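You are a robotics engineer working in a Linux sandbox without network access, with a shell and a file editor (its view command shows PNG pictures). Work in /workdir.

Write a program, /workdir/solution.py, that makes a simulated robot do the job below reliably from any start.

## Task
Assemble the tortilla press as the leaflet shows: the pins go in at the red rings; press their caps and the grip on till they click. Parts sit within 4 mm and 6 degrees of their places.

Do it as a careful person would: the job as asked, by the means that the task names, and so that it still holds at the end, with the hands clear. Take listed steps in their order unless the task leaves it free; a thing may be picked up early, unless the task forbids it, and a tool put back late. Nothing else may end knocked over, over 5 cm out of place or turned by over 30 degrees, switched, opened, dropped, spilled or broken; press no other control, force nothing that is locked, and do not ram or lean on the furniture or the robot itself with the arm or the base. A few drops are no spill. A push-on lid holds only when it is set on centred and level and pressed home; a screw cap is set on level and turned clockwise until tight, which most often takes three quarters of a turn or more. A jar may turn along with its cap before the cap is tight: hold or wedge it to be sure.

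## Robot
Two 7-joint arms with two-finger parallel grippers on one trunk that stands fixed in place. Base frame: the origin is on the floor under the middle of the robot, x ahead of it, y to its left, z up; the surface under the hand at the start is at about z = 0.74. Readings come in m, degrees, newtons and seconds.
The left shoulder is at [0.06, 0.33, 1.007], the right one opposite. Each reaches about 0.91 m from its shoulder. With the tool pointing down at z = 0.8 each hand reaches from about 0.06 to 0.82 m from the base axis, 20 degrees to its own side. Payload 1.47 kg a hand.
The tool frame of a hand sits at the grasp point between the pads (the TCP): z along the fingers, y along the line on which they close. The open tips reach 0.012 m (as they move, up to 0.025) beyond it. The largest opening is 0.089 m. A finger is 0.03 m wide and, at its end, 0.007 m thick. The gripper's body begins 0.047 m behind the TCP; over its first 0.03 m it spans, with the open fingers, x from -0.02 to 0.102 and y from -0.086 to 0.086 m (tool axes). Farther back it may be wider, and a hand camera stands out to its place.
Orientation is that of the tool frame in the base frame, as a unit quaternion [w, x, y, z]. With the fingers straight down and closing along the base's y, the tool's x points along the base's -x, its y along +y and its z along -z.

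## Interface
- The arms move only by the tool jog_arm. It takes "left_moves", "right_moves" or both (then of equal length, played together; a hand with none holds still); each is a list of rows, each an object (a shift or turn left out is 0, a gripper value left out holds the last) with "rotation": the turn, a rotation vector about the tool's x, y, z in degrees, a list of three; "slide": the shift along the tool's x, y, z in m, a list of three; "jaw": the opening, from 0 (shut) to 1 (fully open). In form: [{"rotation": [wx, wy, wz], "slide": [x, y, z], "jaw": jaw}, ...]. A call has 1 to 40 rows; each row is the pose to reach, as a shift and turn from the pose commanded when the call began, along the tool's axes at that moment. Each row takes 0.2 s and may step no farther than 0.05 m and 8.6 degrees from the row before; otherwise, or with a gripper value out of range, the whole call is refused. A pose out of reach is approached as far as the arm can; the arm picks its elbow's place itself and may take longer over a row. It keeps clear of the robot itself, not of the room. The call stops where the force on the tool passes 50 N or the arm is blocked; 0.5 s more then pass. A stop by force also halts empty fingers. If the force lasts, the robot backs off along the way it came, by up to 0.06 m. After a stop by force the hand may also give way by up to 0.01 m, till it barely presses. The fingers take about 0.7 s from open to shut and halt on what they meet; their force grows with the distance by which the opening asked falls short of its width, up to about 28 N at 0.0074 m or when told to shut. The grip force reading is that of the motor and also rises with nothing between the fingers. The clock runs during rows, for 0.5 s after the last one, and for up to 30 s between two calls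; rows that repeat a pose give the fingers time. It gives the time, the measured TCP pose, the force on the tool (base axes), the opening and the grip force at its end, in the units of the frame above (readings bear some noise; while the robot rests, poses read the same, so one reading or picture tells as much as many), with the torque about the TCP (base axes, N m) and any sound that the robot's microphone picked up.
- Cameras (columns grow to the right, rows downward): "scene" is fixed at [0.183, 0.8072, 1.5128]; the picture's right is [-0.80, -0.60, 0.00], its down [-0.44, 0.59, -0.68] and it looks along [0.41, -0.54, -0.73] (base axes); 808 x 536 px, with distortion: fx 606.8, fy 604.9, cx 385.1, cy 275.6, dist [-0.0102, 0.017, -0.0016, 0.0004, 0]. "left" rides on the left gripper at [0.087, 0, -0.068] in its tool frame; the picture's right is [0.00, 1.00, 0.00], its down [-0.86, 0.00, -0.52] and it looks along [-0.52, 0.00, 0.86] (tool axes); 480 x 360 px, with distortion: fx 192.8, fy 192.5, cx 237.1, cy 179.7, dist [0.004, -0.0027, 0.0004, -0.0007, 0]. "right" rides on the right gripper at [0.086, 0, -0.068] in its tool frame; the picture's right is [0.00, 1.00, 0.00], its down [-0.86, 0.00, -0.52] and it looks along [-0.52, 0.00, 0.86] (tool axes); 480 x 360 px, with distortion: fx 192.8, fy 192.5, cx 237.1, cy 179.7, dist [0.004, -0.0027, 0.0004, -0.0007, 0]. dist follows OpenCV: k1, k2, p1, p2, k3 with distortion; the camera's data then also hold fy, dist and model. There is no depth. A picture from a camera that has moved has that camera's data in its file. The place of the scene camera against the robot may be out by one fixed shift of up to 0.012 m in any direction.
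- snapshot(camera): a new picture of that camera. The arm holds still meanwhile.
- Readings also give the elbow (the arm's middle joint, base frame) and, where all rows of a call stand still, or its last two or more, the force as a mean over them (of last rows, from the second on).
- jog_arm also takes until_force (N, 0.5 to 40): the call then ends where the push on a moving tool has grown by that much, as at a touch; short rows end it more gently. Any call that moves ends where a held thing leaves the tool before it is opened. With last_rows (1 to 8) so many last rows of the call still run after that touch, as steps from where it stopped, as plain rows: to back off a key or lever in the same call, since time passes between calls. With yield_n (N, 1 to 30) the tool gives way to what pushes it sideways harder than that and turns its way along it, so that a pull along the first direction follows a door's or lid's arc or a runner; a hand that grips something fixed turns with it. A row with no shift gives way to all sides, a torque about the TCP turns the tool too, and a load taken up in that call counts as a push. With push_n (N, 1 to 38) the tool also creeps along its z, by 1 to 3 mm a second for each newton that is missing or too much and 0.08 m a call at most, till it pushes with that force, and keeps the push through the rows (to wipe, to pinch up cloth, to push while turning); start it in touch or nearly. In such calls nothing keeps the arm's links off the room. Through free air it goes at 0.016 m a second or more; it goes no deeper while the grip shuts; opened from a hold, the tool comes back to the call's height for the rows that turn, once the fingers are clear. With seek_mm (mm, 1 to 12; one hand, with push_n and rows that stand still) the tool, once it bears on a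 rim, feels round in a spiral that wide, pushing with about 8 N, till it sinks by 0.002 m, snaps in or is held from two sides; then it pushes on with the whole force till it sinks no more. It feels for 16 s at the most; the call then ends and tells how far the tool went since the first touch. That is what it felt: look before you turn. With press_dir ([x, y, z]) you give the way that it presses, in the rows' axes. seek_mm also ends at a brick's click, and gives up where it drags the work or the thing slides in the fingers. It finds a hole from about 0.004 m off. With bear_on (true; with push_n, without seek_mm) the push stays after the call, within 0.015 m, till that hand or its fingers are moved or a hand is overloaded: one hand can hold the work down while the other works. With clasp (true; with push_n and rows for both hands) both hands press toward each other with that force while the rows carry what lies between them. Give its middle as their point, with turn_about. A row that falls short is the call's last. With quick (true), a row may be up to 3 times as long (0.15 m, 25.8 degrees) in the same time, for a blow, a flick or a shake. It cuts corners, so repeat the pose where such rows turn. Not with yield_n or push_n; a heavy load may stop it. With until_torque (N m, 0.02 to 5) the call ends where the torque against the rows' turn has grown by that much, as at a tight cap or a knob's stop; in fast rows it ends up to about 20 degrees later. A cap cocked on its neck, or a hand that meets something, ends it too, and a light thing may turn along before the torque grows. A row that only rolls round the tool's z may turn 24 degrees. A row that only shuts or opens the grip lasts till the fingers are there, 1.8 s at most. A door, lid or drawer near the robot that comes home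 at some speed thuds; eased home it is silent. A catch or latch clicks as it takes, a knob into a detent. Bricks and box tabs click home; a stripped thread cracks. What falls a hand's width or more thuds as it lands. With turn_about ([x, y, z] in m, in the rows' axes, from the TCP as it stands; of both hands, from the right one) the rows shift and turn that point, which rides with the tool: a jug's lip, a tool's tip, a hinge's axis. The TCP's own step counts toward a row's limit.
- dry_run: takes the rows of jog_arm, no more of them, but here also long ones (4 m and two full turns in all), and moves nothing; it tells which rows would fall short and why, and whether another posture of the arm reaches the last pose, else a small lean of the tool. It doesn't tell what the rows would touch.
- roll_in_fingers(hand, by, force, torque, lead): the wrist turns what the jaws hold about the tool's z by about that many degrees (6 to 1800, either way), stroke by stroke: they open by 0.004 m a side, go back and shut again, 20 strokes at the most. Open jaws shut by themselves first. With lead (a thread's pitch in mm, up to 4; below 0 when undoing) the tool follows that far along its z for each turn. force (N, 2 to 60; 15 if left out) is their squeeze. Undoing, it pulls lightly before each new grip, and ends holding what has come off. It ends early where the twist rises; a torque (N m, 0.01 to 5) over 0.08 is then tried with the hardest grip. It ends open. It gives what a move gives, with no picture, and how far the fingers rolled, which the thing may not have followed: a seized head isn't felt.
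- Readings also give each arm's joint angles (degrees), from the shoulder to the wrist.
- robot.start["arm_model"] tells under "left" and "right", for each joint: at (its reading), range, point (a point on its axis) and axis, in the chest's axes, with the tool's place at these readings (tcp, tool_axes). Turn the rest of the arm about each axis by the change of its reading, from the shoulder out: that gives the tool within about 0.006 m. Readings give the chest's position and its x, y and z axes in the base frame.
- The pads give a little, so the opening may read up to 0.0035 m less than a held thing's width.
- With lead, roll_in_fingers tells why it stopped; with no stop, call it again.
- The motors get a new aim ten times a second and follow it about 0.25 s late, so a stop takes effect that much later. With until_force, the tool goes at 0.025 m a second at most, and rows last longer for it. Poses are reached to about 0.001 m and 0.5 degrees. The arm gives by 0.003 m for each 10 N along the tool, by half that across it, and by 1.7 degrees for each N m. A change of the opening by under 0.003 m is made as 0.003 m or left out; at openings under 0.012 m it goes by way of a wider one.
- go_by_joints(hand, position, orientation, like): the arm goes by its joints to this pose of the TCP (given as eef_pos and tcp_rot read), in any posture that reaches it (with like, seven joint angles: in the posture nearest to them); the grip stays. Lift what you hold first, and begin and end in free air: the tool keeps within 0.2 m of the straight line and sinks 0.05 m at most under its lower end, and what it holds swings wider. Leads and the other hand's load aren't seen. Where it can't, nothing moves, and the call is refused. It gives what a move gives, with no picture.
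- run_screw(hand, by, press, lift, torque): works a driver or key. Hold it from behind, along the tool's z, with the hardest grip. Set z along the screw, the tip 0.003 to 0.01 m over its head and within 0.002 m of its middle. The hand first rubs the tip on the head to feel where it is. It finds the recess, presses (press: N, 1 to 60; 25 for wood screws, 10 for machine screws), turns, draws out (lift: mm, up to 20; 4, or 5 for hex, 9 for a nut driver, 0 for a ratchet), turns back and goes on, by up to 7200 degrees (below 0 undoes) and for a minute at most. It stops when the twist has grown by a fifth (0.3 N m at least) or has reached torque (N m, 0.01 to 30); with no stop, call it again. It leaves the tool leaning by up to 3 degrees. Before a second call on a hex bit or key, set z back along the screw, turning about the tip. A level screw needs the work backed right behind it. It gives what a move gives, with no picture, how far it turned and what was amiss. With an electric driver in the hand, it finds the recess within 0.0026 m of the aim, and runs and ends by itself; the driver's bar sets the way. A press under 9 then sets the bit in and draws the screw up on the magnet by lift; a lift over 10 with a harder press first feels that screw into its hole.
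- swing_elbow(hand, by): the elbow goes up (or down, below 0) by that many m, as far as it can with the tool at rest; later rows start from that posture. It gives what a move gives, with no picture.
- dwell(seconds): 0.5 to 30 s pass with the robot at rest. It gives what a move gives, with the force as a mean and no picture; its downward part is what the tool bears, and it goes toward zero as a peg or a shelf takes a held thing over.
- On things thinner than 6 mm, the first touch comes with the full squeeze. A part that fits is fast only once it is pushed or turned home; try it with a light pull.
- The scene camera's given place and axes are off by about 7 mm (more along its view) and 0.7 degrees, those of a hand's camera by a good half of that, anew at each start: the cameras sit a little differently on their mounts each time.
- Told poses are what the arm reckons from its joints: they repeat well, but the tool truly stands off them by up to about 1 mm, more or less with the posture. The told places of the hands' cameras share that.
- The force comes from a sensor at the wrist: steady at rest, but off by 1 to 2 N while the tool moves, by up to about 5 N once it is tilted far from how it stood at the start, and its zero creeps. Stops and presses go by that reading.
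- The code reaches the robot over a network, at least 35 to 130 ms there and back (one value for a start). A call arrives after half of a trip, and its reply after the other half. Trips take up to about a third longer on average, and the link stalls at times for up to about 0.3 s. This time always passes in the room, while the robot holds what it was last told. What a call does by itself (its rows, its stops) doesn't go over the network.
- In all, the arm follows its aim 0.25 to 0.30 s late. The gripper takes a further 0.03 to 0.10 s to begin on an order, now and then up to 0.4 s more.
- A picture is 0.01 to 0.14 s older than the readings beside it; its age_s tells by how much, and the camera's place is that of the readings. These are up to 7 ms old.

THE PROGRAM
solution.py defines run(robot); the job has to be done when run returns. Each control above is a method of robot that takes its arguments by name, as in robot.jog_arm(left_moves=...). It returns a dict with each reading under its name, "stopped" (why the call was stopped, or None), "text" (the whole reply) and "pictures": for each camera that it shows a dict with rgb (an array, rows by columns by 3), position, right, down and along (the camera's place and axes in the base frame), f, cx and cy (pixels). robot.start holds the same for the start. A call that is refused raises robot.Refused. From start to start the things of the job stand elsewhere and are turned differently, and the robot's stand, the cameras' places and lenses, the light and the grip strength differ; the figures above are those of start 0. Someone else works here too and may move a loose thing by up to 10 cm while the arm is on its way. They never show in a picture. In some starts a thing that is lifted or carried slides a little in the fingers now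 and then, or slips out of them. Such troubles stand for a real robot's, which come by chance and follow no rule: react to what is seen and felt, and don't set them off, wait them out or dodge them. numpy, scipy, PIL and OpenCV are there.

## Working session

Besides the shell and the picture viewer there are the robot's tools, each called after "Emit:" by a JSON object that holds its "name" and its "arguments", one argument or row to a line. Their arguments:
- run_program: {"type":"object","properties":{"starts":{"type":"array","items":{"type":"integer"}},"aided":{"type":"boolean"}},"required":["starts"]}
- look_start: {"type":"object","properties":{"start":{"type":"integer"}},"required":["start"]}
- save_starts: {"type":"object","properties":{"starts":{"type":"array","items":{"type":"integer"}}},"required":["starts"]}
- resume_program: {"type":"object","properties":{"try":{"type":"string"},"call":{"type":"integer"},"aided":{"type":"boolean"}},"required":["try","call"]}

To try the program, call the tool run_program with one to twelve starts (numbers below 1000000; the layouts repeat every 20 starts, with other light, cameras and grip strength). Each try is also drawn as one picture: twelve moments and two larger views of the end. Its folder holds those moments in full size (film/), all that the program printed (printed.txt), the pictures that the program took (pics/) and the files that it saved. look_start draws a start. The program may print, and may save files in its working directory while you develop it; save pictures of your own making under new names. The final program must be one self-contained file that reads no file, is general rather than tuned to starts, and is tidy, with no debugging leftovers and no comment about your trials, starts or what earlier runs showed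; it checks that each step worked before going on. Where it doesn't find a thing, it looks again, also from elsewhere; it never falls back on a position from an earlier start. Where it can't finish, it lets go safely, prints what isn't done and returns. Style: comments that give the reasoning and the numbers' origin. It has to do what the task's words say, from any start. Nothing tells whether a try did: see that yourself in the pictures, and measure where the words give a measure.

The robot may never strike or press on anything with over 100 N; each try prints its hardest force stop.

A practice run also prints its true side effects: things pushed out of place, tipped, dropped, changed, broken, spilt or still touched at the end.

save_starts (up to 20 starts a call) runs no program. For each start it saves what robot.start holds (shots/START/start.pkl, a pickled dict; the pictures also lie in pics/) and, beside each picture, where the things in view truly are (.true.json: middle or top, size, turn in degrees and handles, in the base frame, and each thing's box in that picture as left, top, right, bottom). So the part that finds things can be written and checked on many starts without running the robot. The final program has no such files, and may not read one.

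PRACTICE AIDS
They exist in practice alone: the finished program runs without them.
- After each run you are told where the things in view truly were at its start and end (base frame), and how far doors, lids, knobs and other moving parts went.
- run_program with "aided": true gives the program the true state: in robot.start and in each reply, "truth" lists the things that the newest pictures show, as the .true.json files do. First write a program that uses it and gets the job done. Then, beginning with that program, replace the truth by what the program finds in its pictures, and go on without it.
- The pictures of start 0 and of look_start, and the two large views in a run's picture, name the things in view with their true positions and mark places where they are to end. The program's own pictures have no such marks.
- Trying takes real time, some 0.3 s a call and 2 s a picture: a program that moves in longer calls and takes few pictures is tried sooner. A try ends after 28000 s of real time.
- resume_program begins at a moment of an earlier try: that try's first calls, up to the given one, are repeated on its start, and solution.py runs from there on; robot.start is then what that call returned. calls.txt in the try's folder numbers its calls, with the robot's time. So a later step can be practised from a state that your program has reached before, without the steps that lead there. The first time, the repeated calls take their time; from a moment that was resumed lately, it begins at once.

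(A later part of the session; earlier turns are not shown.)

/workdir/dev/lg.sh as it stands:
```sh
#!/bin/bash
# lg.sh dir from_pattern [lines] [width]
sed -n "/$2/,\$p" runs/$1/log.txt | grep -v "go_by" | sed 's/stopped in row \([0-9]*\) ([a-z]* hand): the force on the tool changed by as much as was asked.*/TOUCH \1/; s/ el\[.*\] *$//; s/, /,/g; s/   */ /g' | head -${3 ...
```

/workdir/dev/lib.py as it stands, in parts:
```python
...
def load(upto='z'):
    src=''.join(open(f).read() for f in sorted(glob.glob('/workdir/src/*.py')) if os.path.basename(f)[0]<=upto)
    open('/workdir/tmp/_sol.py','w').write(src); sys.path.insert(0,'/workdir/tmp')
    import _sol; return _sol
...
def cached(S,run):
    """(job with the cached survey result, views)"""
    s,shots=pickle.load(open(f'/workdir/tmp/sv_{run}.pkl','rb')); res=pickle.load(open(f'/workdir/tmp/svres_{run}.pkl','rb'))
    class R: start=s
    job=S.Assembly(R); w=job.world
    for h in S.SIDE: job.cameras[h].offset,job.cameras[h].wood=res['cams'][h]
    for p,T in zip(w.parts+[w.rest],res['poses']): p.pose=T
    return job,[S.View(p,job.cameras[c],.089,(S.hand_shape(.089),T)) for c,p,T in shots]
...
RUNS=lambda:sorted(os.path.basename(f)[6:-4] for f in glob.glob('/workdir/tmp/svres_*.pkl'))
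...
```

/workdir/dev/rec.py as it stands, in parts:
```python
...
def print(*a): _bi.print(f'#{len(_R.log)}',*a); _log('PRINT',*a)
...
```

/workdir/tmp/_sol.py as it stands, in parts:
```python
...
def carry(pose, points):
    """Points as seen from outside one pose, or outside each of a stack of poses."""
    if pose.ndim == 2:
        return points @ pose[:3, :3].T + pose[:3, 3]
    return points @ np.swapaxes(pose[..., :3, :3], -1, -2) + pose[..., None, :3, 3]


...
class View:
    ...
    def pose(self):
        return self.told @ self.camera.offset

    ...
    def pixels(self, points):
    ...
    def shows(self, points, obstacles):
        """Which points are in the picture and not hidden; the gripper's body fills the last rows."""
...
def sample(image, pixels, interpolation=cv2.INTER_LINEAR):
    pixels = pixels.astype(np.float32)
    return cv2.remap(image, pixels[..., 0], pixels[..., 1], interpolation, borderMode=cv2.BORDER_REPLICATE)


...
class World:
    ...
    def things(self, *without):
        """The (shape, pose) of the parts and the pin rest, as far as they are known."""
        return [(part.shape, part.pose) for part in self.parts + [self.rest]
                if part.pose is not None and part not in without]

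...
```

```bash
cd /workdir && cat dev/lib.py dev/show.py dev/t11.py; grep -h SURVEY runs/011_*/log.txt | cut -c1-260
```

```text
import sys,glob,pickle,json,os,time
ns={}
def load(upto='z'):
    src=''.join(open(f).read() for f in sorted(glob.glob('/workdir/src/*.py')) if os.path.basename(f)[0]<=upto)
    open('/workdir/tmp/_sol.py','w').write(src); sys.path.insert(0,'/workdir/tmp')
    import _sol; return _sol
def truth(i):
    th={}
    for c in('scene','left','right'):
        for t in json.load(open(f'/workdir/shots/{i%20}/pics/000_{c}.true.json'))['things']: th[t['name'],tuple(t['centre'])]=t
    return list(th.values())
import numpy as np, cv2
def overlay(S,view,things,scale=3,extra=()):
    im=cv2.resize(np.clip(view.image,0,255).astype(np.uint8)[...,::-1],None,fx=scale,fy=scale,interpolation=cv2.INTER_CUBIC)
    for k,(sh,T) in enumerate(things):
        i=S.visible_edges(view,sh,T,[t for j,t in enumerate(things) if j!=k])
        for u in view.pixels(S.carry(T,sh.points[i])): cv2.circle(im,tuple(((u+.5)*scale-.5).round().astype(int)),1,(255,255,0),-1)
    for sh,T in extra:
        for u in view.pixels(S.carry(T,sh.points)): cv2.circle(im,tuple(((u+.5)*scale-.5).round().astype(int)),1,(255,0,255),-1)
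    return im
NAMES={'base':'press base','lid':'press lid','lever':'press lever','grip':'lever grip','pin':'hinge pin','cap':'end cap','pin rest':'pin rest'}
CENTRE={'lid':(0,.02,0),'lever':(0,.014,0),'pin':(.05,0,0)}; YAW={'pin':180,'cap':-99,'grip':-90}
def true_pose(S,name,t):
    z={'pin':.7603,'cap':.7505,'grip':.7525}.get(name,.74)
    return S.frame(*t['centre'][:2],z,t['yaw']+YAW.get(name,0))@S.frame(*-np.array(CENTRE.get(name,(0,0,0))))
def errors(S,w,i):
    out=[]
    for p in w.parts+[w.rest]:
        if p.pose is None: out.append(f'{p.name}:MISSING'); continue
        T=min((true_pose(S,p.name,t) for t in truth(i) if t['name']==NAMES[p.name]),key=lambda T:np.linalg.norm(T[:3,3]-p.pose[:3,3]))
        d=np.linalg.norm(T[:3,3]-p.pose[:3,3])*1000; a=S.wrap(S.heading(p.pose[:,0])-S.heading(T[:,0]))
        if p.name in('cap','grip','pin rest'): a=(a+90)%180-90
        out.append(f'{p.name[-4:]}:{d:.1f}/{a:.0f}'+('!!' if d>5 or abs(a)>(8 if p.name!='cap' else 99) else ''))
    return ' '.join(out)
import zlib
def rec(path): return pickle.loads(zlib.decompress(open(path+'/rec.pkl','rb').read()))
class _Stop(BaseException): pass
class Fake:
    """Replays a run's replies; after `upto` calls it stops, or (free) pretends that moves succeed."""
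    class Refused(Exception): pass
    def __init__(s,start,log,upto): s.start,s.log,s.upto,s.n=start,log,upto,0
    def __getattr__(s,name):
        def call(**k):
            if s.n>=s.upto or s.log[s.n][0]!=name: raise _Stop(name)
            s.n+=1; r=s.log[s.n-1][2]
            if isinstance(r,str): raise s.Refused(r)
            return r
        return call
def job_at(S,run,upto):
    """The state of a run after so many calls, as a job of the present code."""
    cache=f'/workdir/tmp/job_{run}_{upto}.pkl'; start,log=rec('/workdir/runs/'+run)
    if not os.path.exists(cache):
        src=open(f'/workdir/runs/{run}/solution.py').read().split('# ---- development recorder')[0]; ns={'print':lambda *a:None}; exec(src,ns)
        jobs=[]; init=ns['Assembly'].__init__
        def keep(self,robot): jobs.append(self); init(self,robot)
        ns['Assembly'].__init__=keep; f=Fake(start,log,upto)
        try: ns['run'](f)
        except _Stop: pass
        j=jobs[0]; w=j.world; assert f.n==upto,f.n
        pickle.dump(dict(parts=[{k:v for k,v in vars(p).items() if k not in('kind','shape')} for p in w.parts+[w.rest]],mounted=[w.parts.index(p) for p in w.mounted],cams={h:(c.offset,c.wood) for h,c in j.cameras.items()},
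             room=[(sh.solids,T) for sh,T in w.room],inland=w.inland,bare=w.bare,arms={k:v for k,v in vars(j.arms).items() if k!='robot'},busy=j.busy),open(cache,'wb'))
    st=pickle.load(open(cache,'rb')); job=S.Assembly(Fake(start,log,0)); w=job.world
    for p,d in zip(w.parts+[w.rest],st['parts']): vars(p).update(d)
    w.mounted=[w.parts[k] for k in st['mounted']]; vars(job.arms).update(st['arms']); job.busy=st['busy']
    for h,(o,wd) in st['cams'].items(): job.cameras[h].offset,job.cameras[h].wood=o,wd
    w.room=[(S.Shape(s,spacing=0.02 if k==2 else 1),T) for k,(s,T) in enumerate(st['room'])]; w.inland,w.bare=st['inland'],st['bare']; job.log=log
    return job
def view_at(S,job,n):
    name,k,r=job.log[n-1]; c=k['camera']; last=[x[2] for x in job.log[:n] if x[0] in('jog_arm','go_by_joints','swing_elbow') and not isinstance(x[2],str)][-1]; o=S.OTHER[c]
    w,x,y,z=last[o+'_tcp_rot']; return S.View(r['pictures'][c],job.cameras[c],last[c+'_width'],(S.hand_shape(last[o+'_width']),S.pose_of(last[o+'_eef_pos'],S.Rotation.from_quat([x,y,z,w]))))
def dd(S,T):
    sp,l=S.spin_and_lean(T); return f'{(T[:3,3]*1000).round().astype(int).tolist()} {sp:.0f}/{np.linalg.norm(l):.0f}'
def tp(S,s,o): w,x,y,z=s[o+'_tcp_rot']; return S.pose_of(s[o+'_eef_pos'],S.Rotation.from_quat([x,y,z,w]))
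def surveyed(S,run):
    """The survey of a recorded run, redone by the present code."""
    cache=f'/workdir/tmp/sv_{run}.pkl'
    if not os.path.exists(cache):
        s,log=rec('/workdir/runs/'+run); shots=[]; last=s
        for n,k,rr in log:
            if n in('jog_arm','go_by_joints') and not isinstance(rr,str): last=rr
            if n=='snapshot' and len(shots)<6: shots.append((k['camera'],rr['pictures'][k['camera']],tp(S,last,S.OTHER[k['camera']])))
        pickle.dump((s,shots),open(cache,'wb'))
    s,shots=pickle.load(open(cache,'rb'))
    class R: start=s
    job=S.Assembly(R); views=[S.View(p,job.cameras[c],.089,(S.hand_shape(.089),T)) for c,p,T in shots]
    job.sweep=lambda:views; job.locate=lambda p:None; job.survey(); return job,views
def cached(S,run):
    """(job with the cached survey result, views)"""
    s,shots=pickle.load(open(f'/workdir/tmp/sv_{run}.pkl','rb')); res=pickle.load(open(f'/workdir/tmp/svres_{run}.pkl','rb'))
    class R: start=s
    job=S.Assembly(R); w=job.world
    for h in S.SIDE: job.cameras[h].offset,job.cameras[h].wood=res['cams'][h]
    for p,T in zip(w.parts+[w.rest],res['poses']): p.pose=T
    return job,[S.View(p,job.cameras[c],.089,(S.hand_shape(.089),T)) for c,p,T in shots]
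def true_way(S,p,i):
    T=min((true_pose(S,p.name,t) for t in truth(i) if t['name']==NAMES[p.name]),key=lambda T:np.linalg.norm(T[:3,3]-p.pose[:3,3]))
    return p.pose@S.frame(yaw=90*round(S.heading((np.linalg.inv(p.pose)@T)[:,0])/90))
RUNS=lambda:sorted(os.path.basename(f)[6:-4] for f in glob.glob('/workdir/tmp/svres_*.pkl'))
def shots_after(run,tag):
    """Call numbers of the snapshots that follow a log line starting with tag, up to the next capital tag."""
    out=[]; on=False
    for l in open(f'/workdir/runs/{run}/log.txt'):
        if l.strip().startswith(tag): on=True
        elif l.strip()[:3].isupper() and l.strip()[0].isalpha(): on=False
        elif on and ' snap ' in l: out.append(int(l.split()[1]))
    return out
def view_in(S,run,n,_c={}):
    if _c.get('run')!=run: _c.update(run=run,log=rec('/workdir/runs/'+run)[1],st=pickle.load(open(f'/workdir/runs/{run}/state0.pkl','rb')),fits=pickle.load(open(f'/workdir/runs/{run}/fits.pkl','rb')))
    log=_c['log']; c=log[n-1][1]['camera']; cam=S.Camera(); cam.offset,cam.wood=_c['st']['cams'][c]
    last=[x[2] for x in log[:n] if x[0] in('jog_arm','go_by_joints','swing_elbow') and not isinstance(x[2],str)][-1]; o=S.OTHER[c]
    return S.View(log[n-1][2]['pictures'][c],cam,last[c+'_width'],(S.hand_shape(last[o+'_width']),tp(S,last,o))),[f for f in _c['fits'] if f[0]==n]
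# show.py run_dir scale cols n[@x0,y0,x1,y1] ... : snapshots by call number, with the fits made on them
import sys; sys.path.insert(0,'dev')
from lib import *
S=load('h'); globals().update({k:v for k,v in vars(S).items() if not k.startswith('__')})
d=sys.argv[1]; sc=float(sys.argv[2]); cols=int(sys.argv[3]); s,log=rec(d); fits=pickle.load(open(d+'/fits.pkl','rb')); w=World(); shapes={p.name:p.shape for p in w.parts+[w.rest]}
ims=[]
for a in sys.argv[4:]:
    raw=a.endswith('r'); a=a.rstrip('r'); n=int(a.split('@')[0]); name,k,r=log[n-1]; c=k['camera']
    last=[x[2] for x in log[:n] if x[0]=='jog_arm'][-1]; cam=Camera(); v=View(r['pictures'][c],cam,last[c+'_width']); th={}
    v.image=r['pictures'][c]['rgb'].astype(np.float32)
    for m,ns,offs,pn,score,T,g in fits:
        if n in ns and m<=n+0:
            cam.offset=offs[ns.index(n)]
            if pn not in th or score>th[pn][0]-0.08*0: th[pn]=(score,T)
    im=overlay(S,v,[] if raw else [(shapes[p],T) for p,(q,T) in th.items()],sc)
    if '@' in a: x0,y0,x1,y1=(int(float(q)*sc) for q in a.split('@')[1].split(',')); im=im[y0:y1,x0:x1].copy()
    cv2.putText(im,f'{n} '+' '.join(f'{p} {q:.2f}' for p,(q,T) in th.items()),(4,14),0,0.5,(0,255,0),1); ims.append(im)
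h=max(i.shape[0] for i in ims); wd=max(i.shape[1] for i in ims)
ims=[np.pad(i,((0,h-i.shape[0]),(0,wd-i.shape[1]),(0,0))) for i in ims]; ims+=[ims[0]*0]*(-len(ims)%cols)
cv2.imwrite('tmp/a.png',np.vstack([np.hstack(ims[k:k+cols]) for k in range(0,len(ims),cols)]))
# survey regression
import os; os.environ['OMP_NUM_THREADS']=os.environ['OPENBLAS_NUM_THREADS']='1'
import sys; sys.path.insert(0,'dev')
from lib import *
S=load('h'); cv2.setNumThreads(1)
def one(run):
    i=int(run.split('start')[1]); t=time.time(); job,views=surveyed(S,run); w=job.world
    sc=[w.best_fit(p,[p.pose],views)[0] if p.pose is not None else 0 for p in w.parts]
    e=errors(S,w,i).split(' '); bad=[x for x in e if '!!' in x or 'MISS' in x]
    pickle.dump(dict(poses=[p.pose for p in w.parts+[w.rest]],cams={h:(c.offset,c.wood) for h,c in job.cameras.items()}),open(f'tmp/svres_{run}.pkl','wb'))
    return f'{run} {time.time()-t:.0f}s '+' '.join(f'{x*100:.0f}' for x in sc)+f' room{len(w.room)} '+' '.join(bad)
if __name__=='__main__':
    import multiprocessing as mp
    runs=sorted({os.path.basename(os.path.dirname(f)) for a in sys.argv[1:] for f in glob.glob(f'runs/{a}*/rec.pkl')})
    with mp.Pool(2) as p:
        for r in p.imap(one,runs): print(r,flush=True)
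SURVEY base[635, 201, 740]/-89 lid[577, 461, 740]/-23 lever[719, 70, 740]/-90 grip[673, 0, 752]/25 pin[432, -141, 760]/86 pin[486, -144, 760]/86 cap[556, -20, 751]/121 cap[538, -120, 751]/66
SURVEY base[557, 112, 740]/82 lid[638, 367, 740]/-19 lever[569, -52, 739]/-89 grip[727, -128, 752]/-3 pin[723, 795, 751]/177 pin[451, -228, 759]/71 cap[606, -226, 750]/106 cap[656, -132, 750]/121
SURVEY base[601, 153, 740]/-97 lid[668, 409, 740]/61 lever[644, 5, 739]/-90 grip[638, -101, 752]/27 pin[548, -142, 760]/77 pin[496, -129, 760]/77 cap[703, -77, 750]/88 cap[844, -135, 750]/100
SURVEY base[584, 73, 740]/-91 lid[568, 358, 739]/-112 lever[660, -118, 740]/-94 grip[596, -59, 753]/8 pin[531, -237, 760]/93 pin[563, 724, 751]/95 cap[705, -271, 750]/81 cap[732, -210, 750]/120
SURVEY base[558, 158, 740]/-87 lid[569, 428, 740]/-56 lever[654, 5, 740]/-94 grip[690, -84, 752]/160 pin[462, -173, 760]/99 pin[515, -164, 760]/99 cap[662, -193, 750]/65 cap[604, -90, 750]/95
SURVEY base[608, 302, 740]/-80 lid[574, 549, 739]/1 lever[736, 113, 740]/-94 grip[803, 12, 752]/156 pin[495, -37, 760]/85 pin[549, -41, 760]/85 cap[645, 6, 750]/121 cap[662, -75, 751]/83
SURVEY base[640, 147, 740]/-87 lid[639, 465, 740]/146 lever[611, -2, 740]/-86 grip[760, -112, 752]/6 pin[568, -228, 760]/75 pin[516, -214, 760]/75 cap[726, -171, 750]/94 cap[583, -92, 750]/109
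SURVEY base[606, 204, 740]/-94 lid[620, 483, 740]/-19 lever[703, 39, 739]/-80 grip[766, -44, 752]/3 pin[492, -147, 760]/105 pin[544, -133, 760]/106 cap[704, -144, 751]/90 cap[606, -142, 750]/64
SURVEY base[519, 132, 740]/-178 lid[538, 427, 740]/-179 lever[598, -50, 740]/-94 grip[682, -136, 752]/163 pin[461, -244, 760]/75 pin[409, -231, 760]/75 cap[543, -206, 750]/60 cap[596, -159, 750]/110
SURVEY base[600, 154, 740]/-87 lid[557, 453, 740]/154 lever[515, 1, 739]/-92 grip[643, -111, 752]/171 pin[469, -217, 760]/100 pin[522, -207, 760]/100 cap[659, -180, 750]/119 cap[549, -54, 750]/114
SURVEY base[611, 138, 740]/-91 lid[631, 422, 739]/130 lever[623, -63, 740]/-86 grip[597, -128, 753]/-5 pin[512, -250, 759]/77 pin[460, -238, 760]/77 cap[782, -158, 750]/87 cap[681, -166, 750]/80
SURVEY base[605, 167, 740]/-83 lid[602, 455, 739]/83 lever[535, 3, 740]/82 grip[743, -79, 752]/33 pin[496, -227, 760]/123 pin[541, -197, 760]/123 cap[598, -179, 750]/88 cap[643, -74, 751]/128
```

```bash
cd /workdir && python dev/show.py runs/011_start41 1.3 2 57 61 96 102 && cp tmp/a.png tmp/b.png; head -40 runs/011_start41/log.txt | cut -c1-150; time python dev/t11.py 011
```

```text
  # 2 t7 jog   R [399.6, -520.5, 1000.2] -130/0 w88.8 F[0.15, -0.06, 0.0] el[0.0, -0.38, 1.29] 
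  # 3 t9 go_by_joints   R [399.7, -520.8, 999.8] -130/0 w88.8 F[-0.1, 0.0, 0.2] el[0.03, -0.32, 1.3] 
  # 5 t15 jog   L [619.4, 380.0, 950.4] 90/0 w88.8 F[0.17, 0.12, 0.12] el[0.2, 0.31, 1.27] 
  # 6 snap left
  # 8 t20 jog   L [600.1, 299.0, 950.4] -180/0 w88.8 F[0.23, -0.03, -0.04] el[0.18, 0.28, 1.27] 
  # 9 snap left
  # 11 t24 jog   L [579.6, 249.9, 950.5] -90/0 w88.8 F[0.15, 0.06, 0.08] el[0.16, 0.25, 1.28] 
  # 12 snap left
  # 14 t30 jog   L [399.8, 519.3, 1000.7] 130/0 w88.8 F[-0.09, 0.17, -0.05] el[-0.03, 0.5, 1.24] 
  # 15 t33 go_by_joints   L [399.8, 519.3, 1001.0] 130/0 w88.8 F[0.1, 0.1, 0.1] el[0.03, 0.31, 1.3] 
  # 17 t38 jog   R [620.0, -99.1, 949.2] -90/0 w88.8 F[0.22, 0.01, 0.07] el[0.24, -0.29, 1.24] 
  # 18 snap right
  # 20 t42 jog   R [640.2, -100.4, 949.9] -180/0 w88.8 F[-0.03, -0.12, 0.1] el[0.25, -0.27, 1.23] 
  # 21 snap right
  # 23 t47 jog   R [580.2, -30.2, 949.4] 90/0 w88.8 F[0.0, -0.1, -0.02] el[0.21, -0.24, 1.25] 
  # 24 snap right
 STOCK
SURVEY base[557, 112, 740]/82 lid[638, 367, 740]/-19 lever[569, -52, 739]/-89 grip[727, -128, 752]/-3 pin[723, 795, 751]/177 pin[451, -228, 759]/71 ca
STEP lid
 PLAN lid left [640.4, 375.0, 785.8] 71/0 -> [548.4, 113.5, 816.1] 172/0 final
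 PICK lid
  # 26 t70 jog   R [435.0, -425.4, 991.2] -157/0 w88.8 F[-0.08, -0.13, 0.11] el[0.02, -0.36, 1.3] 
  # 27 t72 jog   R [400.6, -519.6, 1001.2] -130/0 w88.8 F[0.04, -0.05, -0.11] el[0.0, -0.37, 1.3] 
  # 28 t74 go_by_joints   R [400.9, -519.7, 1000.7] -130/0 w88.8 F[-0.1, 0.0, -0.1] el[0.03, -0.32, 1.3] 
  # 30 t78 jog   L [640.3, 375.6, 886.7] 72/0 w43.9 F[0.44, -0.1, -0.09] el[0.23, 0.36, 1.25] 
  # 31 t82 jog 10.0  L [640.6, 374.5, 830.4] 72/0 w43.9 F[0.24, -0.14, -0.11] 
  # 32 snap left
      fit lid 0.74 [-0.4, -0.2, 0.2] [0.0, -0.0, 0.0]
  # 33 t85 jog 10.0  L [639.8, 374.9, 786.5] 72/0 w43.9 F[0.28, -0.08, -0.12] 
  # 34 t86 jog   L [639.5, 374.5, 786.6] 72/0 w36.1 F[0.56, 0.14, 0.41] el[0.27, 0.37, 1.22] 
  # 35 t93 jog 10.0  L [638.9, 374.8, 922.5] 72/0 w36.1 F[0.19, 0.16, -4.45] 
  # 37 t99 jog   L [548.5, 112.8, 920.7] 173/0 w36.1 F[0.08, 0.0, -4.6] el[0.18, 0.29, 1.28] 
  # 38 t100 jog 10.0  L [549.0, 114.3, 909.5] 172/0 w36.1 F[0.17, 0.0, -4.58] 
  # 40 t105 jog   R [632.7, -81.2, 962.6] 150/40 w88.8 F[-0.05, -0.11, 0.03] el[0.23, -0.32, 1.25] 
  # 41 snap right
      fit base 0.76 [0.8, 0.4, -0.1] [0.0, -0.1, -0.0]
      fit lid 0.63 [1.2, -0.4, 0.9] [0.0, -0.5, -0.2]
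    sight [93.9, 1.7, 0.6]
 GUIDE [93.9, 1.7, 0.6]
  # 42 t110 jog 4.0  L [548.1, 113.1, 863.7] 172/1 w36.1 F[0.26, -0.02, -4.5] 
011_start40 13s 67 67 81 66 58 54 85 73 room3 
011_start41 13s 63 78 81 55 65 53 80 61 room3 pin:1060.2/105!!
011_start42 14s 63 71 77 63 54 52 86 84 room3 
011_start43 13s 66 78 84 68 60 44 83 83 room3 pin:962.9/2!!
011_start44 17s 57 57 84 86 56 49 82 85 room3 
011_start45 12s 60 73 69 75 64 56 70 63 room3 
011_start46 12s 72 66 80 44 60 58 85 81 room3 grip:5.9/-0!!
011_start47 18s 55 55 78 47 61 53 76 69 room3 grip:5.2/-0!!
011_start48 12s 60 58 68 90 64 45 79 72 room3 
011_start49 11s 67 67 78 89 53 49 81 77 room3 
011_start50 14s 53 60 60 66 56 59 75 73 room3 
011_start51 11s 58 60 79 61 63 62 84 78 room3 ever:1.2/180!!
real	1m24.461s
user	2m38.928s
sys	0m1.449s
```

View /workdir/tmp/b.png

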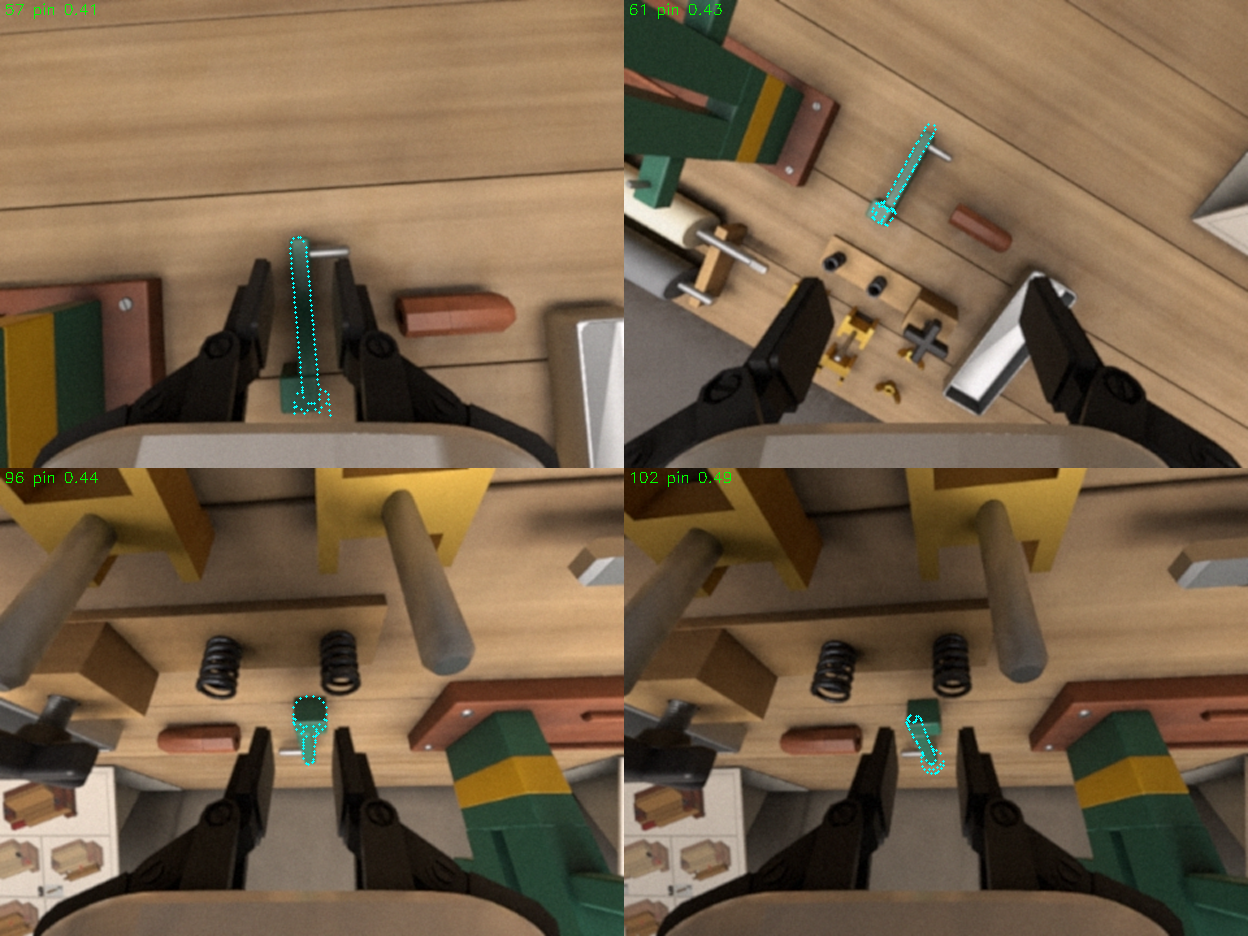

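```bash
cd /workdir && cat > dev/t20.py <<'EOF'
import sys; sys.path.insert(0,'dev')
from lib import *
S=load('h')
for run in RUNS():
    job,views=cached(S,run); w=job.world; out=[]
    for p in w.pins+w.caps+[w.grip]:
        if p.pose is None: continue
        vals={0:[],1:[]}
        for v in views:
            keep=(p.shape.solid_of>=0)&(p.shape.rank<150/len(p.shape.rank)); sol=p.shape.solid_of[keep]
            ins=S.carry(p.pose,p.kind.inside); ok=v.shows(ins,w.things(p))
            if ok.sum()>5 and np.linalg.norm(v.eye-p.pose[:3,3])<0.4:
                t=S.sample(v.tints,v.pixels(ins)[None])[0]-v.camera.wood
                for k in (0,1): vals[k].append(t[ok&(sol==k)])
        s=p.name+('*' if p.pose[1,3]>0.6 else '')
        for k in (0,1):
            if vals[k] and len(np.vstack(vals[k])): a=np.vstack(vals[k]); s+=' %.2f/%.2f,%.2f'%(np.percentile(a[:,0],10),np.median(a[:,0]),np.median(a[:,1]))
        out.append(s)
    print(run[-11:],' | '.join(out))
EOF
python dev/t20.py | cut -c1-210
```

```text
005_start32 pin -0.18/-0.16,-0.24 -0.19/-0.18,-0.24 | pin -0.18/-0.15,-0.23 -0.19/-0.17,-0.23 | cap -0.18/-0.17,-0.26 | cap -0.18/-0.16,-0.25 | grip 0.84/0.89,-0.12
005_start35 pin -0.18/-0.15,-0.24 -0.20/-0.17,-0.23 | pin -0.18/-0.14,-0.24 -0.19/-0.18,-0.24 | cap -0.17/-0.16,-0.25 | cap -0.18/-0.15,-0.25 | grip 0.39/0.68,-0.18
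005_start37 pin -0.17/-0.16,-0.24 -0.18/-0.16,-0.23 | pin -0.18/-0.15,-0.24 -0.18/-0.16,-0.22 | cap -0.18/-0.16,-0.24 | cap -0.17/-0.15,-0.24 | grip 0.85/0.90,-0.10
005_start39 pin -0.16/-0.14,-0.21 -0.16/-0.14,-0.18 | pin -0.16/-0.15,-0.22 -0.16/-0.14,-0.19 | cap -0.16/-0.14,-0.22 | cap -0.16/-0.14,-0.22 | grip 0.43/0.69,-0.16
010_start20 pin -0.18/-0.15,-0.23 -0.18/-0.15,-0.22 | pin -0.18/-0.15,-0.23 -0.18/-0.16,-0.22 | cap -0.18/-0.14,-0.23 | cap -0.17/-0.15,-0.25 | grip 0.53/0.79,-0.15
010_start21 pin -0.18/-0.16,-0.22 -0.17/-0.15,-0.22 | pin -0.17/-0.13,-0.21 -0.17/-0.15,-0.22 | cap -0.18/-0.14,-0.22 | cap -0.18/-0.15,-0.25 | grip 0.53/0.84,-0.14
010_start22 pin -0.18/-0.16,-0.24 -0.15/-0.14,-0.20 | pin -0.18/-0.16,-0.24 -0.15/-0.14,-0.20 | cap -0.18/-0.15,-0.24 | cap -0.18/-0.16,-0.25 | grip 0.31/0.65,-0.18
010_start23 pin -0.18/-0.14,-0.21 -0.18/-0.17,-0.26 | pin -0.17/-0.15,-0.23 -0.19/-0.16,-0.25 | cap -0.18/-0.14,-0.24 | cap -0.18/-0.14,-0.24 | grip 0.37/0.63,-0.20
010_start25 pin -0.17/-0.15,-0.24 -0.19/-0.15,-0.22 | pin -0.16/-0.14,-0.23 -0.19/-0.15,-0.22 | cap -0.16/-0.14,-0.24 | cap -0.16/-0.13,-0.24 | grip 0.83/0.90,-0.11
010_start26 pin -0.17/-0.15,-0.23 -0.20/-0.18,-0.27 | pin -0.17/-0.13,-0.21 -0.21/-0.18,-0.27 | cap -0.17/-0.14,-0.24 | cap -0.17/-0.14,-0.24 | grip 0.54/0.85,-0.12
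010_start28 pin -0.18/-0.16,-0.24 -0.18/-0.15,-0.23 | pin -0.18/-0.17,-0.25 | cap -0.16/-0.14,-0.22 | cap -0.16/-0.14,-0.22 | grip 0.53/0.84,-0.12
010_start30 pin -0.17/-0.15,-0.21 -0.16/-0.15,-0.21 | pin -0.16/-0.15,-0.24 -0.16/-0.15,-0.22 | cap -0.18/-0.15,-0.23 | cap -0.18/-0.16,-0.24 | grip 0.35/0.60,-0.19
011_start40 pin -0.17/-0.15,-0.23 -0.19/-0.15,-0.21 | pin -0.17/-0.15,-0.24 -0.19/-0.16,-0.22 | cap -0.17/-0.13,-0.23 | cap -0.17/-0.15,-0.24 | grip 0.43/0.79,-0.15
011_start41 pin* | pin -0.17/-0.13,-0.21 -0.18/-0.16,-0.23 | cap -0.16/-0.14,-0.23 | cap -0.17/-0.15,-0.24 | grip 0.50/0.83,-0.14
011_start42 pin -0.18/-0.16,-0.25 -0.19/-0.17,-0.25 | pin -0.18/-0.16,-0.25 -0.19/-0.17,-0.25 | cap -0.18/-0.17,-0.26 | cap -0.17/-0.15,-0.25 | grip 0.44/0.71,-0.17
011_start43 pin -0.18/-0.15,-0.23 -0.18/-0.16,-0.22 | pin* | cap -0.17/-0.14,-0.24 | cap -0.17/-0.13,-0.23 | grip 0.29/0.60,-0.19
011_start44 pin -0.17/-0.14,-0.23 -0.18/-0.15,-0.21 | pin -0.17/-0.15,-0.24 -0.18/-0.16,-0.21 | cap -0.17/-0.16,-0.24 | cap -0.17/-0.15,-0.24 | grip 0.49/0.84,-0.14
011_start45 pin -0.16/-0.13,-0.23 -0.18/-0.15,-0.21 | pin -0.17/-0.14,-0.23 -0.17/-0.15,-0.21 | cap -0.16/-0.13,-0.23 | cap -0.16/-0.14,-0.23 | grip 0.84/0.90,-0.10
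011_start46 pin -0.16/-0.15,-0.23 -0.16/-0.14,-0.21 | pin -0.16/-0.14,-0.22 -0.16/-0.14,-0.20 | cap -0.17/-0.15,-0.23 | cap -0.17/-0.15,-0.23 | grip 0.51/0.85,-0.12
011_start47 pin -0.17/-0.16,-0.23 -0.17/-0.15,-0.21 | pin -0.18/-0.16,-0.23 -0.17/-0.16,-0.22 | cap -0.17/-0.15,-0.23 | cap -0.17/-0.16,-0.24 | grip 0.62/0.87,-0.12
011_start48 pin -0.18/-0.17,-0.23 -0.18/-0.16,-0.22 | pin -0.18/-0.17,-0.23 | cap -0.17/-0.15,-0.23 | cap -0.17/-0.15,-0.24 | grip 0.52/0.84,-0.13
011_start49 pin -0.16/-0.14,-0.21 -0.16/-0.14,-0.19 | pin -0.16/-0.14,-0.23 -0.15/-0.14,-0.20 | cap -0.17/-0.15,-0.23 | cap -0.17/-0.15,-0.22 | grip 0.44/0.75,-0.16
011_start50 pin -0.16/-0.13,-0.21 -0.19/-0.17,-0.24 | pin -0.18/-0.16,-0.24 -0.19/-0.16,-0.24 | cap -0.16/-0.14,-0.24 | cap -0.16/-0.14,-0.24 | grip 0.35/0.60,-0.19
011_start51 pin -0.17/-0.14,-0.22 -0.18/-0.16,-0.22 | pin -0.17/-0.15,-0.24 -0.18/-0.16,-0.23 | cap -0.17/-0.16,-0.24 | cap -0.18/-0.16,-0.24 | grip 0.62/0.80,-0.15
```

```bash
cd /workdir && dev/lg.sh 011_start47 "STEP lid$" 62 150; echo ......; dev/lg.sh 011_start47 "STEP lever$" 110 150 | grep -v "fit lever 0.[0-3]"
```

```text
STEP lid
 PLAN lid left [623.3,491.2,785.9] -109/0 -> [614.9,203.5,816.0] 176/0 final
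 PICK lid
 # 27 t76 jog R [435.3,-424.6,992.3] -157/0 w88.8 F[-0.15,-0.24,0.03]
 # 28 t79 jog R [400.1,-519.7,999.8] -130/0 w88.8 F[-0.1,-0.21,0.02]
 # 31 t86 jog L [623.6,490.4,887.1] -109/0 w44.9 F[0.55,-0.28,-0.14]
 # 32 t90 jog 10.0 L [622.6,491.5,831.1] -109/0 w44.9 F[0.34,-0.27,-0.06] 
 # 33 snap left
 fit lid 0.67 [0.1,-0.7,0.1] [0.0,0.1,-0.1]
 # 34 t93 jog 10.0 L [623.0,490.0,786.1] -109/0 w44.9 F[0.58,-0.22,-0.05] 
 # 35 t94 jog L [623.0,490.0,786.2] -109/0 w36.1 F[0.51,-0.11,0.09]
 # 36 t98 jog 10.0 L [623.7,489.9,878.5] -109/0 w0.0 F[0.4,0.0,0.1] stopped in row 5 (left hand): the held thing left the tool; the commanded pose is 
PRINT lid: the lid slipped out of the fingers
 LOCATE lid
 # 37 t100 jog 10.0 L [623.5,490.2,899.1] -109/0 w0.0 F[0.25,-0.11,-0.25] 
 # 39 t103 jog L [604.4,453.1,947.0] -120/0 w88.8 F[0.49,-0.01,-0.08]
 # 40 snap left
 fit lid 0.89 [-0.6,2.2,-0.3] [0.0,0.0,0.7]
 PLAN lid left [625.6,490.8,786.0] -109/0 -> [614.9,203.5,816.0] 176/0 final
 PICK lid
 # 42 t106 jog L [625.4,490.5,887.4] -110/0 w44.9 F[0.79,0.09,-0.1]
 # 43 t110 jog 10.0 L [625.8,491.0,831.0] -109/0 w44.9 F[0.5,0.01,0.23] 
 # 44 snap left
 fit lid 0.69 [0.0,-0.4,0.2] [0.0,0.0,-0.1]
 # 45 t113 jog 10.0 L [625.3,489.3,786.6] -110/0 w44.9 F[0.56,-0.03,0.0] 
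 # 46 t114 jog L [625.0,489.4,786.8] -110/0 w36.1 F[0.22,-0.09,0.31]
 # 47 t116 jog 10.0 L [626.2,489.8,822.1] -110/0 w0.0 F[0.4,-0.1,0.0] stopped in row 2 (left hand): the held thing left the tool; the commanded pose i
PRINT lid: the lid slipped out of the fingers
 # 48 t120 jog 10.0 L [626.0,489.9,899.6] -110/0 w0.0 F[0.4,-0.21,-0.16] 
 # 50 t127 jog L [620.0,444.1,971.6] 73/0 w88.8 F[0.2,0.05,0.02]
 # 51 t129 jog L [620.2,440.6,980.4] 55/0 w88.8 F[0.35,-0.3,0.01]
 # 52 snap left
 # 54 t134 jog L [600.1,359.6,980.4] 145/0 w88.8 F[0.55,-0.07,-0.19]
 # 55 snap left
 # 57 t138 jog L [580.0,309.3,980.3] -125/0 w88.8 F[0.38,-0.23,-0.11]
 # 58 snap left
 # 60 t143 jog L [400.2,520.6,1001.0] 130/0 w88.8 F[0.34,-0.13,0.13]
 # 63 t149 jog R [620.1,-160.0,979.5] -55/0 w88.8 F[0.44,-0.14,0.41]
 # 64 snap right
 # 66 t153 jog R [639.8,-160.0,979.8] -145/0 w88.8 F[0.11,-0.26,0.33]
 # 67 snap right
 # 69 t157 jog R [579.9,-90.6,980.0] 125/0 w88.8 F[0.23,-0.47,0.21]
 # 70 snap right
 STOCK
 PLAN lid left [626.0,490.9,786.0] -110/0 -> [614.6,203.5,816.0] 176/0 final
 PICK lid
 # 72 t164 jog R [398.2,-519.1,999.9] -130/0 w88.8 F[-0.13,-0.48,0.04]
 # 73 t166 jog 10.0 R [400.8,-520.4,999.9] -130/0 w88.8 F[-0.05,-0.32,0.29] 
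 # 76 t173 jog L [625.8,490.5,887.3] -110/0 w44.9 F[0.8,0.16,0.07]
 # 77 t176 jog 10.0 L [626.1,491.3,830.7] -110/0 w44.9 F[0.71,-0.02,0.15] 
 # 78 snap left
 fit lid 0.62 [-0.1,-1.2,0.2] [0.0,0.0,-0.0]
 # 79 t179 jog 10.0 L [626.1,490.0,786.6] -110/0 w44.9 F[0.64,0.16,0.24] 
 # 80 t181 jog L [625.7,490.1,786.7] -110/0 w36.1 F[0.47,0.12,0.36]
 # 81 t188 jog 10.0 L [626.4,489.8,922.0] -110/0 w36.1 F[0.55,0.09,-4.35] 
 # 83 t191 jog L [615.2,203.6,921.5] 177/0 w36.1 F[0.66,-0.26,-4.51]
 # 84 t192 jog 10.0 L [615.1,203.3,908.6] 176/0 w36.1 F[0.63,0.18,-4.39] 
 # 86 t198 jog R [603.3,17.4,1030.9] -180/40 w88.8 F[1.8,1.53,-1.57]
 # 87 snap right
 fit base 0.57 [-0.3,-0.0,-0.0] [0.1,0.1,0.0]
 fit lid 0.67 [-0.3,0.1,-1.9] [-0.3,0.3,0.1]
 sight [90.1,0.4,0.9]
......
STEP lever
 FIND_FRONT lever
 # 219 t523 jog 10.0 L [676.5,279.5,887.8] 150/0 w88.8 F[-0.11,-0.05,-0.11] 
 # 221 t525 jog L [665.8,82.8,903.7] 120/20 w88.8 F[0.11,0.02,-0.21]
 # 222 t527 jog 10.0 L [667.5,82.1,887.3] 120/20 w88.8 F[-0.21,0.11,-0.18] 
 # 223 snap left
 fit lever 0.51 [-0.7,-0.5,0.0] [-0.0,0.0,0.2]
 fit lever 0.47 [1.9,0.5,0.1] [-0.0,-0.0,-0.2]
 signs 0.51 0.26
 PLAN lever left [701.2,39.7,770.9] -170/15 -> [566.4,206.8,848.7] 177/15 final
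 PICK lever
 # 224 t529 jog 10.0 L [667.4,82.1,904.5] 120/20 w88.8 F[-0.15,-0.14,-0.18] 
 # 226 t533 jog L [689.3,38.2,890.2] -170/15 w44.4 F[-0.04,0.07,0.02]
 # 227 t537 jog 10.0 L [689.4,37.8,814.5] -170/15 w44.4 F[0.21,0.24,0.08] 
 # 228 snap left
 fit lever 0.77 [0.6,0.1,0.1] [-0.0,-0.0,-0.2]
 # 229 t540 jog 10.0 L [701.4,38.6,771.6] -170/15 w44.4 F[-0.05,0.2,-0.3] 
 # 230 t542 jog L [701.4,38.7,771.5] -170/15 w36.1 F[-0.14,0.12,-0.09]
 # 231 t548 jog 10.0 L [701.7,38.8,907.7] -170/15 w36.1 F[0.14,0.18,-1.53] 
 # 233 t551 jog L [566.6,206.4,906.5] 177/15 w36.1 F[-0.14,0.32,-1.21]
 # 234 t553 jog 10.0 L [565.7,206.7,895.5] 177/15 w36.1 F[-0.07,0.09,-1.16] 
 # 236 t559 jog R [624.0,11.4,1043.8] -150/40 w88.8 F[1.29,1.15,-1.36]
 # 237 t560 jog 10.0 R [622.6,11.7,1045.7] -150/40 w88.8 F[1.09,0.98,-1.8] 
 # 238 snap right
 fit base 0.62 [-0.3,0.5,-0.7] [-0.1,0.0,-0.3]
 sight [35.7,1.2,4.1]
 GUIDE [35.7,1.2,4.1]
 # 239 t563 jog 4.0 L [563.3,207.4,869.1] 177/20 w36.1 F[-0.1,0.3,-0.9] TOUCH 13
 short 10.0
 # 240 snap right
 fit base 0.67 [0.0,0.1,-0.6] [-0.1,-0.0,-0.1]
 fit lever 0.43 [2.4,-0.4,-2.0] [-0.2,0.2,-0.1]
 fit lever 0.48 [-0.5,-1.2,-7.2] [0.0,0.2,0.1]
 sight [8.0,3.2,0.2]
 # 241 t565 jog 4.0 L [562.7,208.9,868.9] 177/20 w36.1 F[0.0,-2.4,-2.1] TOUCH 5
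 short 7.8
 # 242 snap right
 fit base 0.69 [-0.0,0.0,-0.6] [-0.0,-0.0,-0.1]
 fit lever 0.45 [0.2,-0.1,-0.9] [0.3,0.2,0.3]
 fit lever 0.43 [-0.8,-0.1,-2.8] [1.2,0.3,0.2]
 sight [6.9,2.2,0.9]
 # 243 t566 jog 20 L [562.7,209.6,873.1] 177/20 w36.1 F[-0.4,-2.98,-2.4] 
 # 244 t568 jog 4.0 L [563.6,209.0,873.8] 177/20 w36.1 F[0.4,-3.1,-2.1] TOUCH 3
 short 11.8
 # 245 snap right
 fit base 0.68 [-0.3,-0.2,-0.5] [-0.1,0.0,-0.1]
 fit lever 0.42 [-1.0,-0.2,-0.9] [-0.1,0.4,0.1]
 fit lever 0.42 [-1.6,-0.2,-2.6] [0.7,0.4,0.1]
 sight [10.8,1.6,0.6]
 # 246 t569 jog 20 L [563.8,209.0,878.1] 177/20 w36.1 F[-0.55,-3.64,-2.24] 
 # 247 t570 jog 4.0 L [563.7,212.0,877.6] 177/19 w36.1 F[-0.6,-3.4,-1.8] TOUCH 4
 short 14.6
 # 248 snap right
 fit base 0.66 [-1.2,-0.8,-0.5] [-0.3,0.1,-0.4]
 fit lever 0.42 [-0.7,-0.6,-0.8] [-0.3,0.5,-0.3]
 fit lever 0.52 [-1.4,-2.6,-1.6] [-1.1,0.5,0.0]
 sight [12.9,2.3,1.3]
 # 249 t572 jog 20 L [563.1,212.3,883.0] 177/19 w36.1 F[-0.32,-4.27,-2.85] 
 # 250 t574 jog 4.0 L [567.7,211.9,879.0] 176/20 w36.1 F[-0.6,-1.7,-1.6] TOUCH 6
 short 14.4
 # 251 snap right
 fit base 0.59 [-0.1,-0.2,-0.7] [-0.1,-0.0,-0.3]
 fit lever 0.52 [-0.5,0.4,-0.8] [-0.3,0.5,-0.4]
 fit lever 0.51 [-1.4,0.2,-2.1] [-0.6,0.5,-0.3]
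 sight [13.9,3.7,0.8]
 # 252 t575 jog 20 L [567.2,211.9,884.2] 176/20 w36.1 F[-0.27,-2.32,-1.73] 
 # 253 t577 jog 4.0 L [561.8,212.4,877.1] 176/21 w36.1 F[-0.7,-1.1,-1.6] TOUCH 7
 short 12.0
 # 254 snap right
 fit base 0.61 [-0.0,0.1,-0.7] [-0.1,-0.0,-0.2]
 fit lever 0.52 [-0.2,0.5,-0.7] [-0.3,0.3,-0.3]
 fit lever 0.52 [-0.8,-0.2,-1.4] [-0.9,0.3,-0.0]
 sight [11.4,1.6,0.9]
PRINT lever: the lever does not go in
 # 255 t579 jog 20 L [562.2,213.0,911.5] 176/21 w36.1 F[-0.16,0.07,-1.19] 
 # 256 t581 jog 10.0 R [622.2,13.1,1044.1] -150/40 w88.8 F[0.88,0.92,-1.64] 
 # 257 snap right
 fit base 0.61 [-0.1,-0.1,-0.5] [0.0,0.0,-0.0]
 fit lever 0.61 [-0.5,-0.4,-0.4] [-0.8,0.1,0.1]
 sight [45.2,2.3,1.5]
 GUIDE [45.2,2.3,1.5]
 # 258 t585 jog 4.0 L [562.2,211.7,872.8] 176/22 w36.1 F[-0.11,0.12,-1.42] 
 short 6.7
 # 259 snap right
 fit base 0.60 [-0.1,0.0,-0.6] [0.0,0.0,-0.0]
 sight [6.4,0.7,0.4]
 # 260 t586 jog 4.0 L [561.9,211.2,868.0] 176/22 w36.1 F[0.3,0.0,-0.1] TOUCH 5
 short 1.6
 # 261 t588 jog L [561.9,211.2,868.0] 176/22 w40.5 F[0.11,-0.08,-0.23]
 # 262 t591 jog 10.0 L [545.2,213.6,909.7] 176/22 w40.7 F[-0.33,0.06,-0.57] 
 EXAMINE [1.6,0.2,0.3]
 # 264 t596 jog R [400.6,-520.5,999.6] -130/0 w88.8 F[-0.99,-0.83,0.03]
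 # 267 t601 jog L [564.2,185.4,982.3] -150/0 w88.8 F[-0.19,-0.18,-0.25]
 # 268 snap left
 fit base 0.69 [0.8,-0.2,-0.4] [-0.2,-0.1,0.2]
 fit lid 0.80 [-0.0,0.3,-0.2] [0.1,0.1,-0.2]
 fit lever 0.63 [-0.6,-0.9,-0.2] [-0.2,-0.1,0.6]
DONE lever [-0.2 1.1 0.7]
STEP lever's pin
 PLAN pin right [548.6,-148.4,776.5] 106/15 -> [483.8,148.8,847.6] 86/15 final
 PICK pin
 # 270 t606 jog L [400.5,519.9,1000.7] 130/0 w88.8 F[-0.06,0.03,-0.31]
 # 273 t614 jog R [551.3,-159.3,890.4] 106/15 w29.7 F[0.1,0.1,-0.49]
 # 274 t618 jog 10.0 R [551.9,-159.0,820.1] 106/15 w29.7 F[-0.05,-0.02,-0.43] 
 # 275 snap right
 fit pin 0.55 [1.5,0.8,-0.0] [0.0,0.0,-0.3]
```

```bash
cd /workdir && sed -n '/# 231 /,/# 241 /p' runs/011_start47/log.txt | grep "fit\|sight"; python dev/show.py runs/011_start47 2.4 2 238@120,60,380,260 240@120,60,380,260 257@120,60,380,260 259@120,60,380,260
```

```text
      fit base 0.62 [-0.3, 0.5, -0.7] [-0.1, 0.0, -0.3]
      fit lever 0.16 [0.1, 1.7, -0.4] [-0.1, 0.0, -0.0]
      fit lever 0.34 [0.6, 1.2, -10.9] [-4.3, 0.0, 0.0]
    sight [35.7, 1.2, 4.1]
      fit base 0.67 [0.0, 0.1, -0.6] [-0.1, -0.0, -0.1]
      fit lever 0.43 [2.4, -0.4, -2.0] [-0.2, 0.2, -0.1]
      fit lever 0.48 [-0.5, -1.2, -7.2] [0.0, 0.2, 0.1]
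    sight [8.0, 3.2, 0.2]
```

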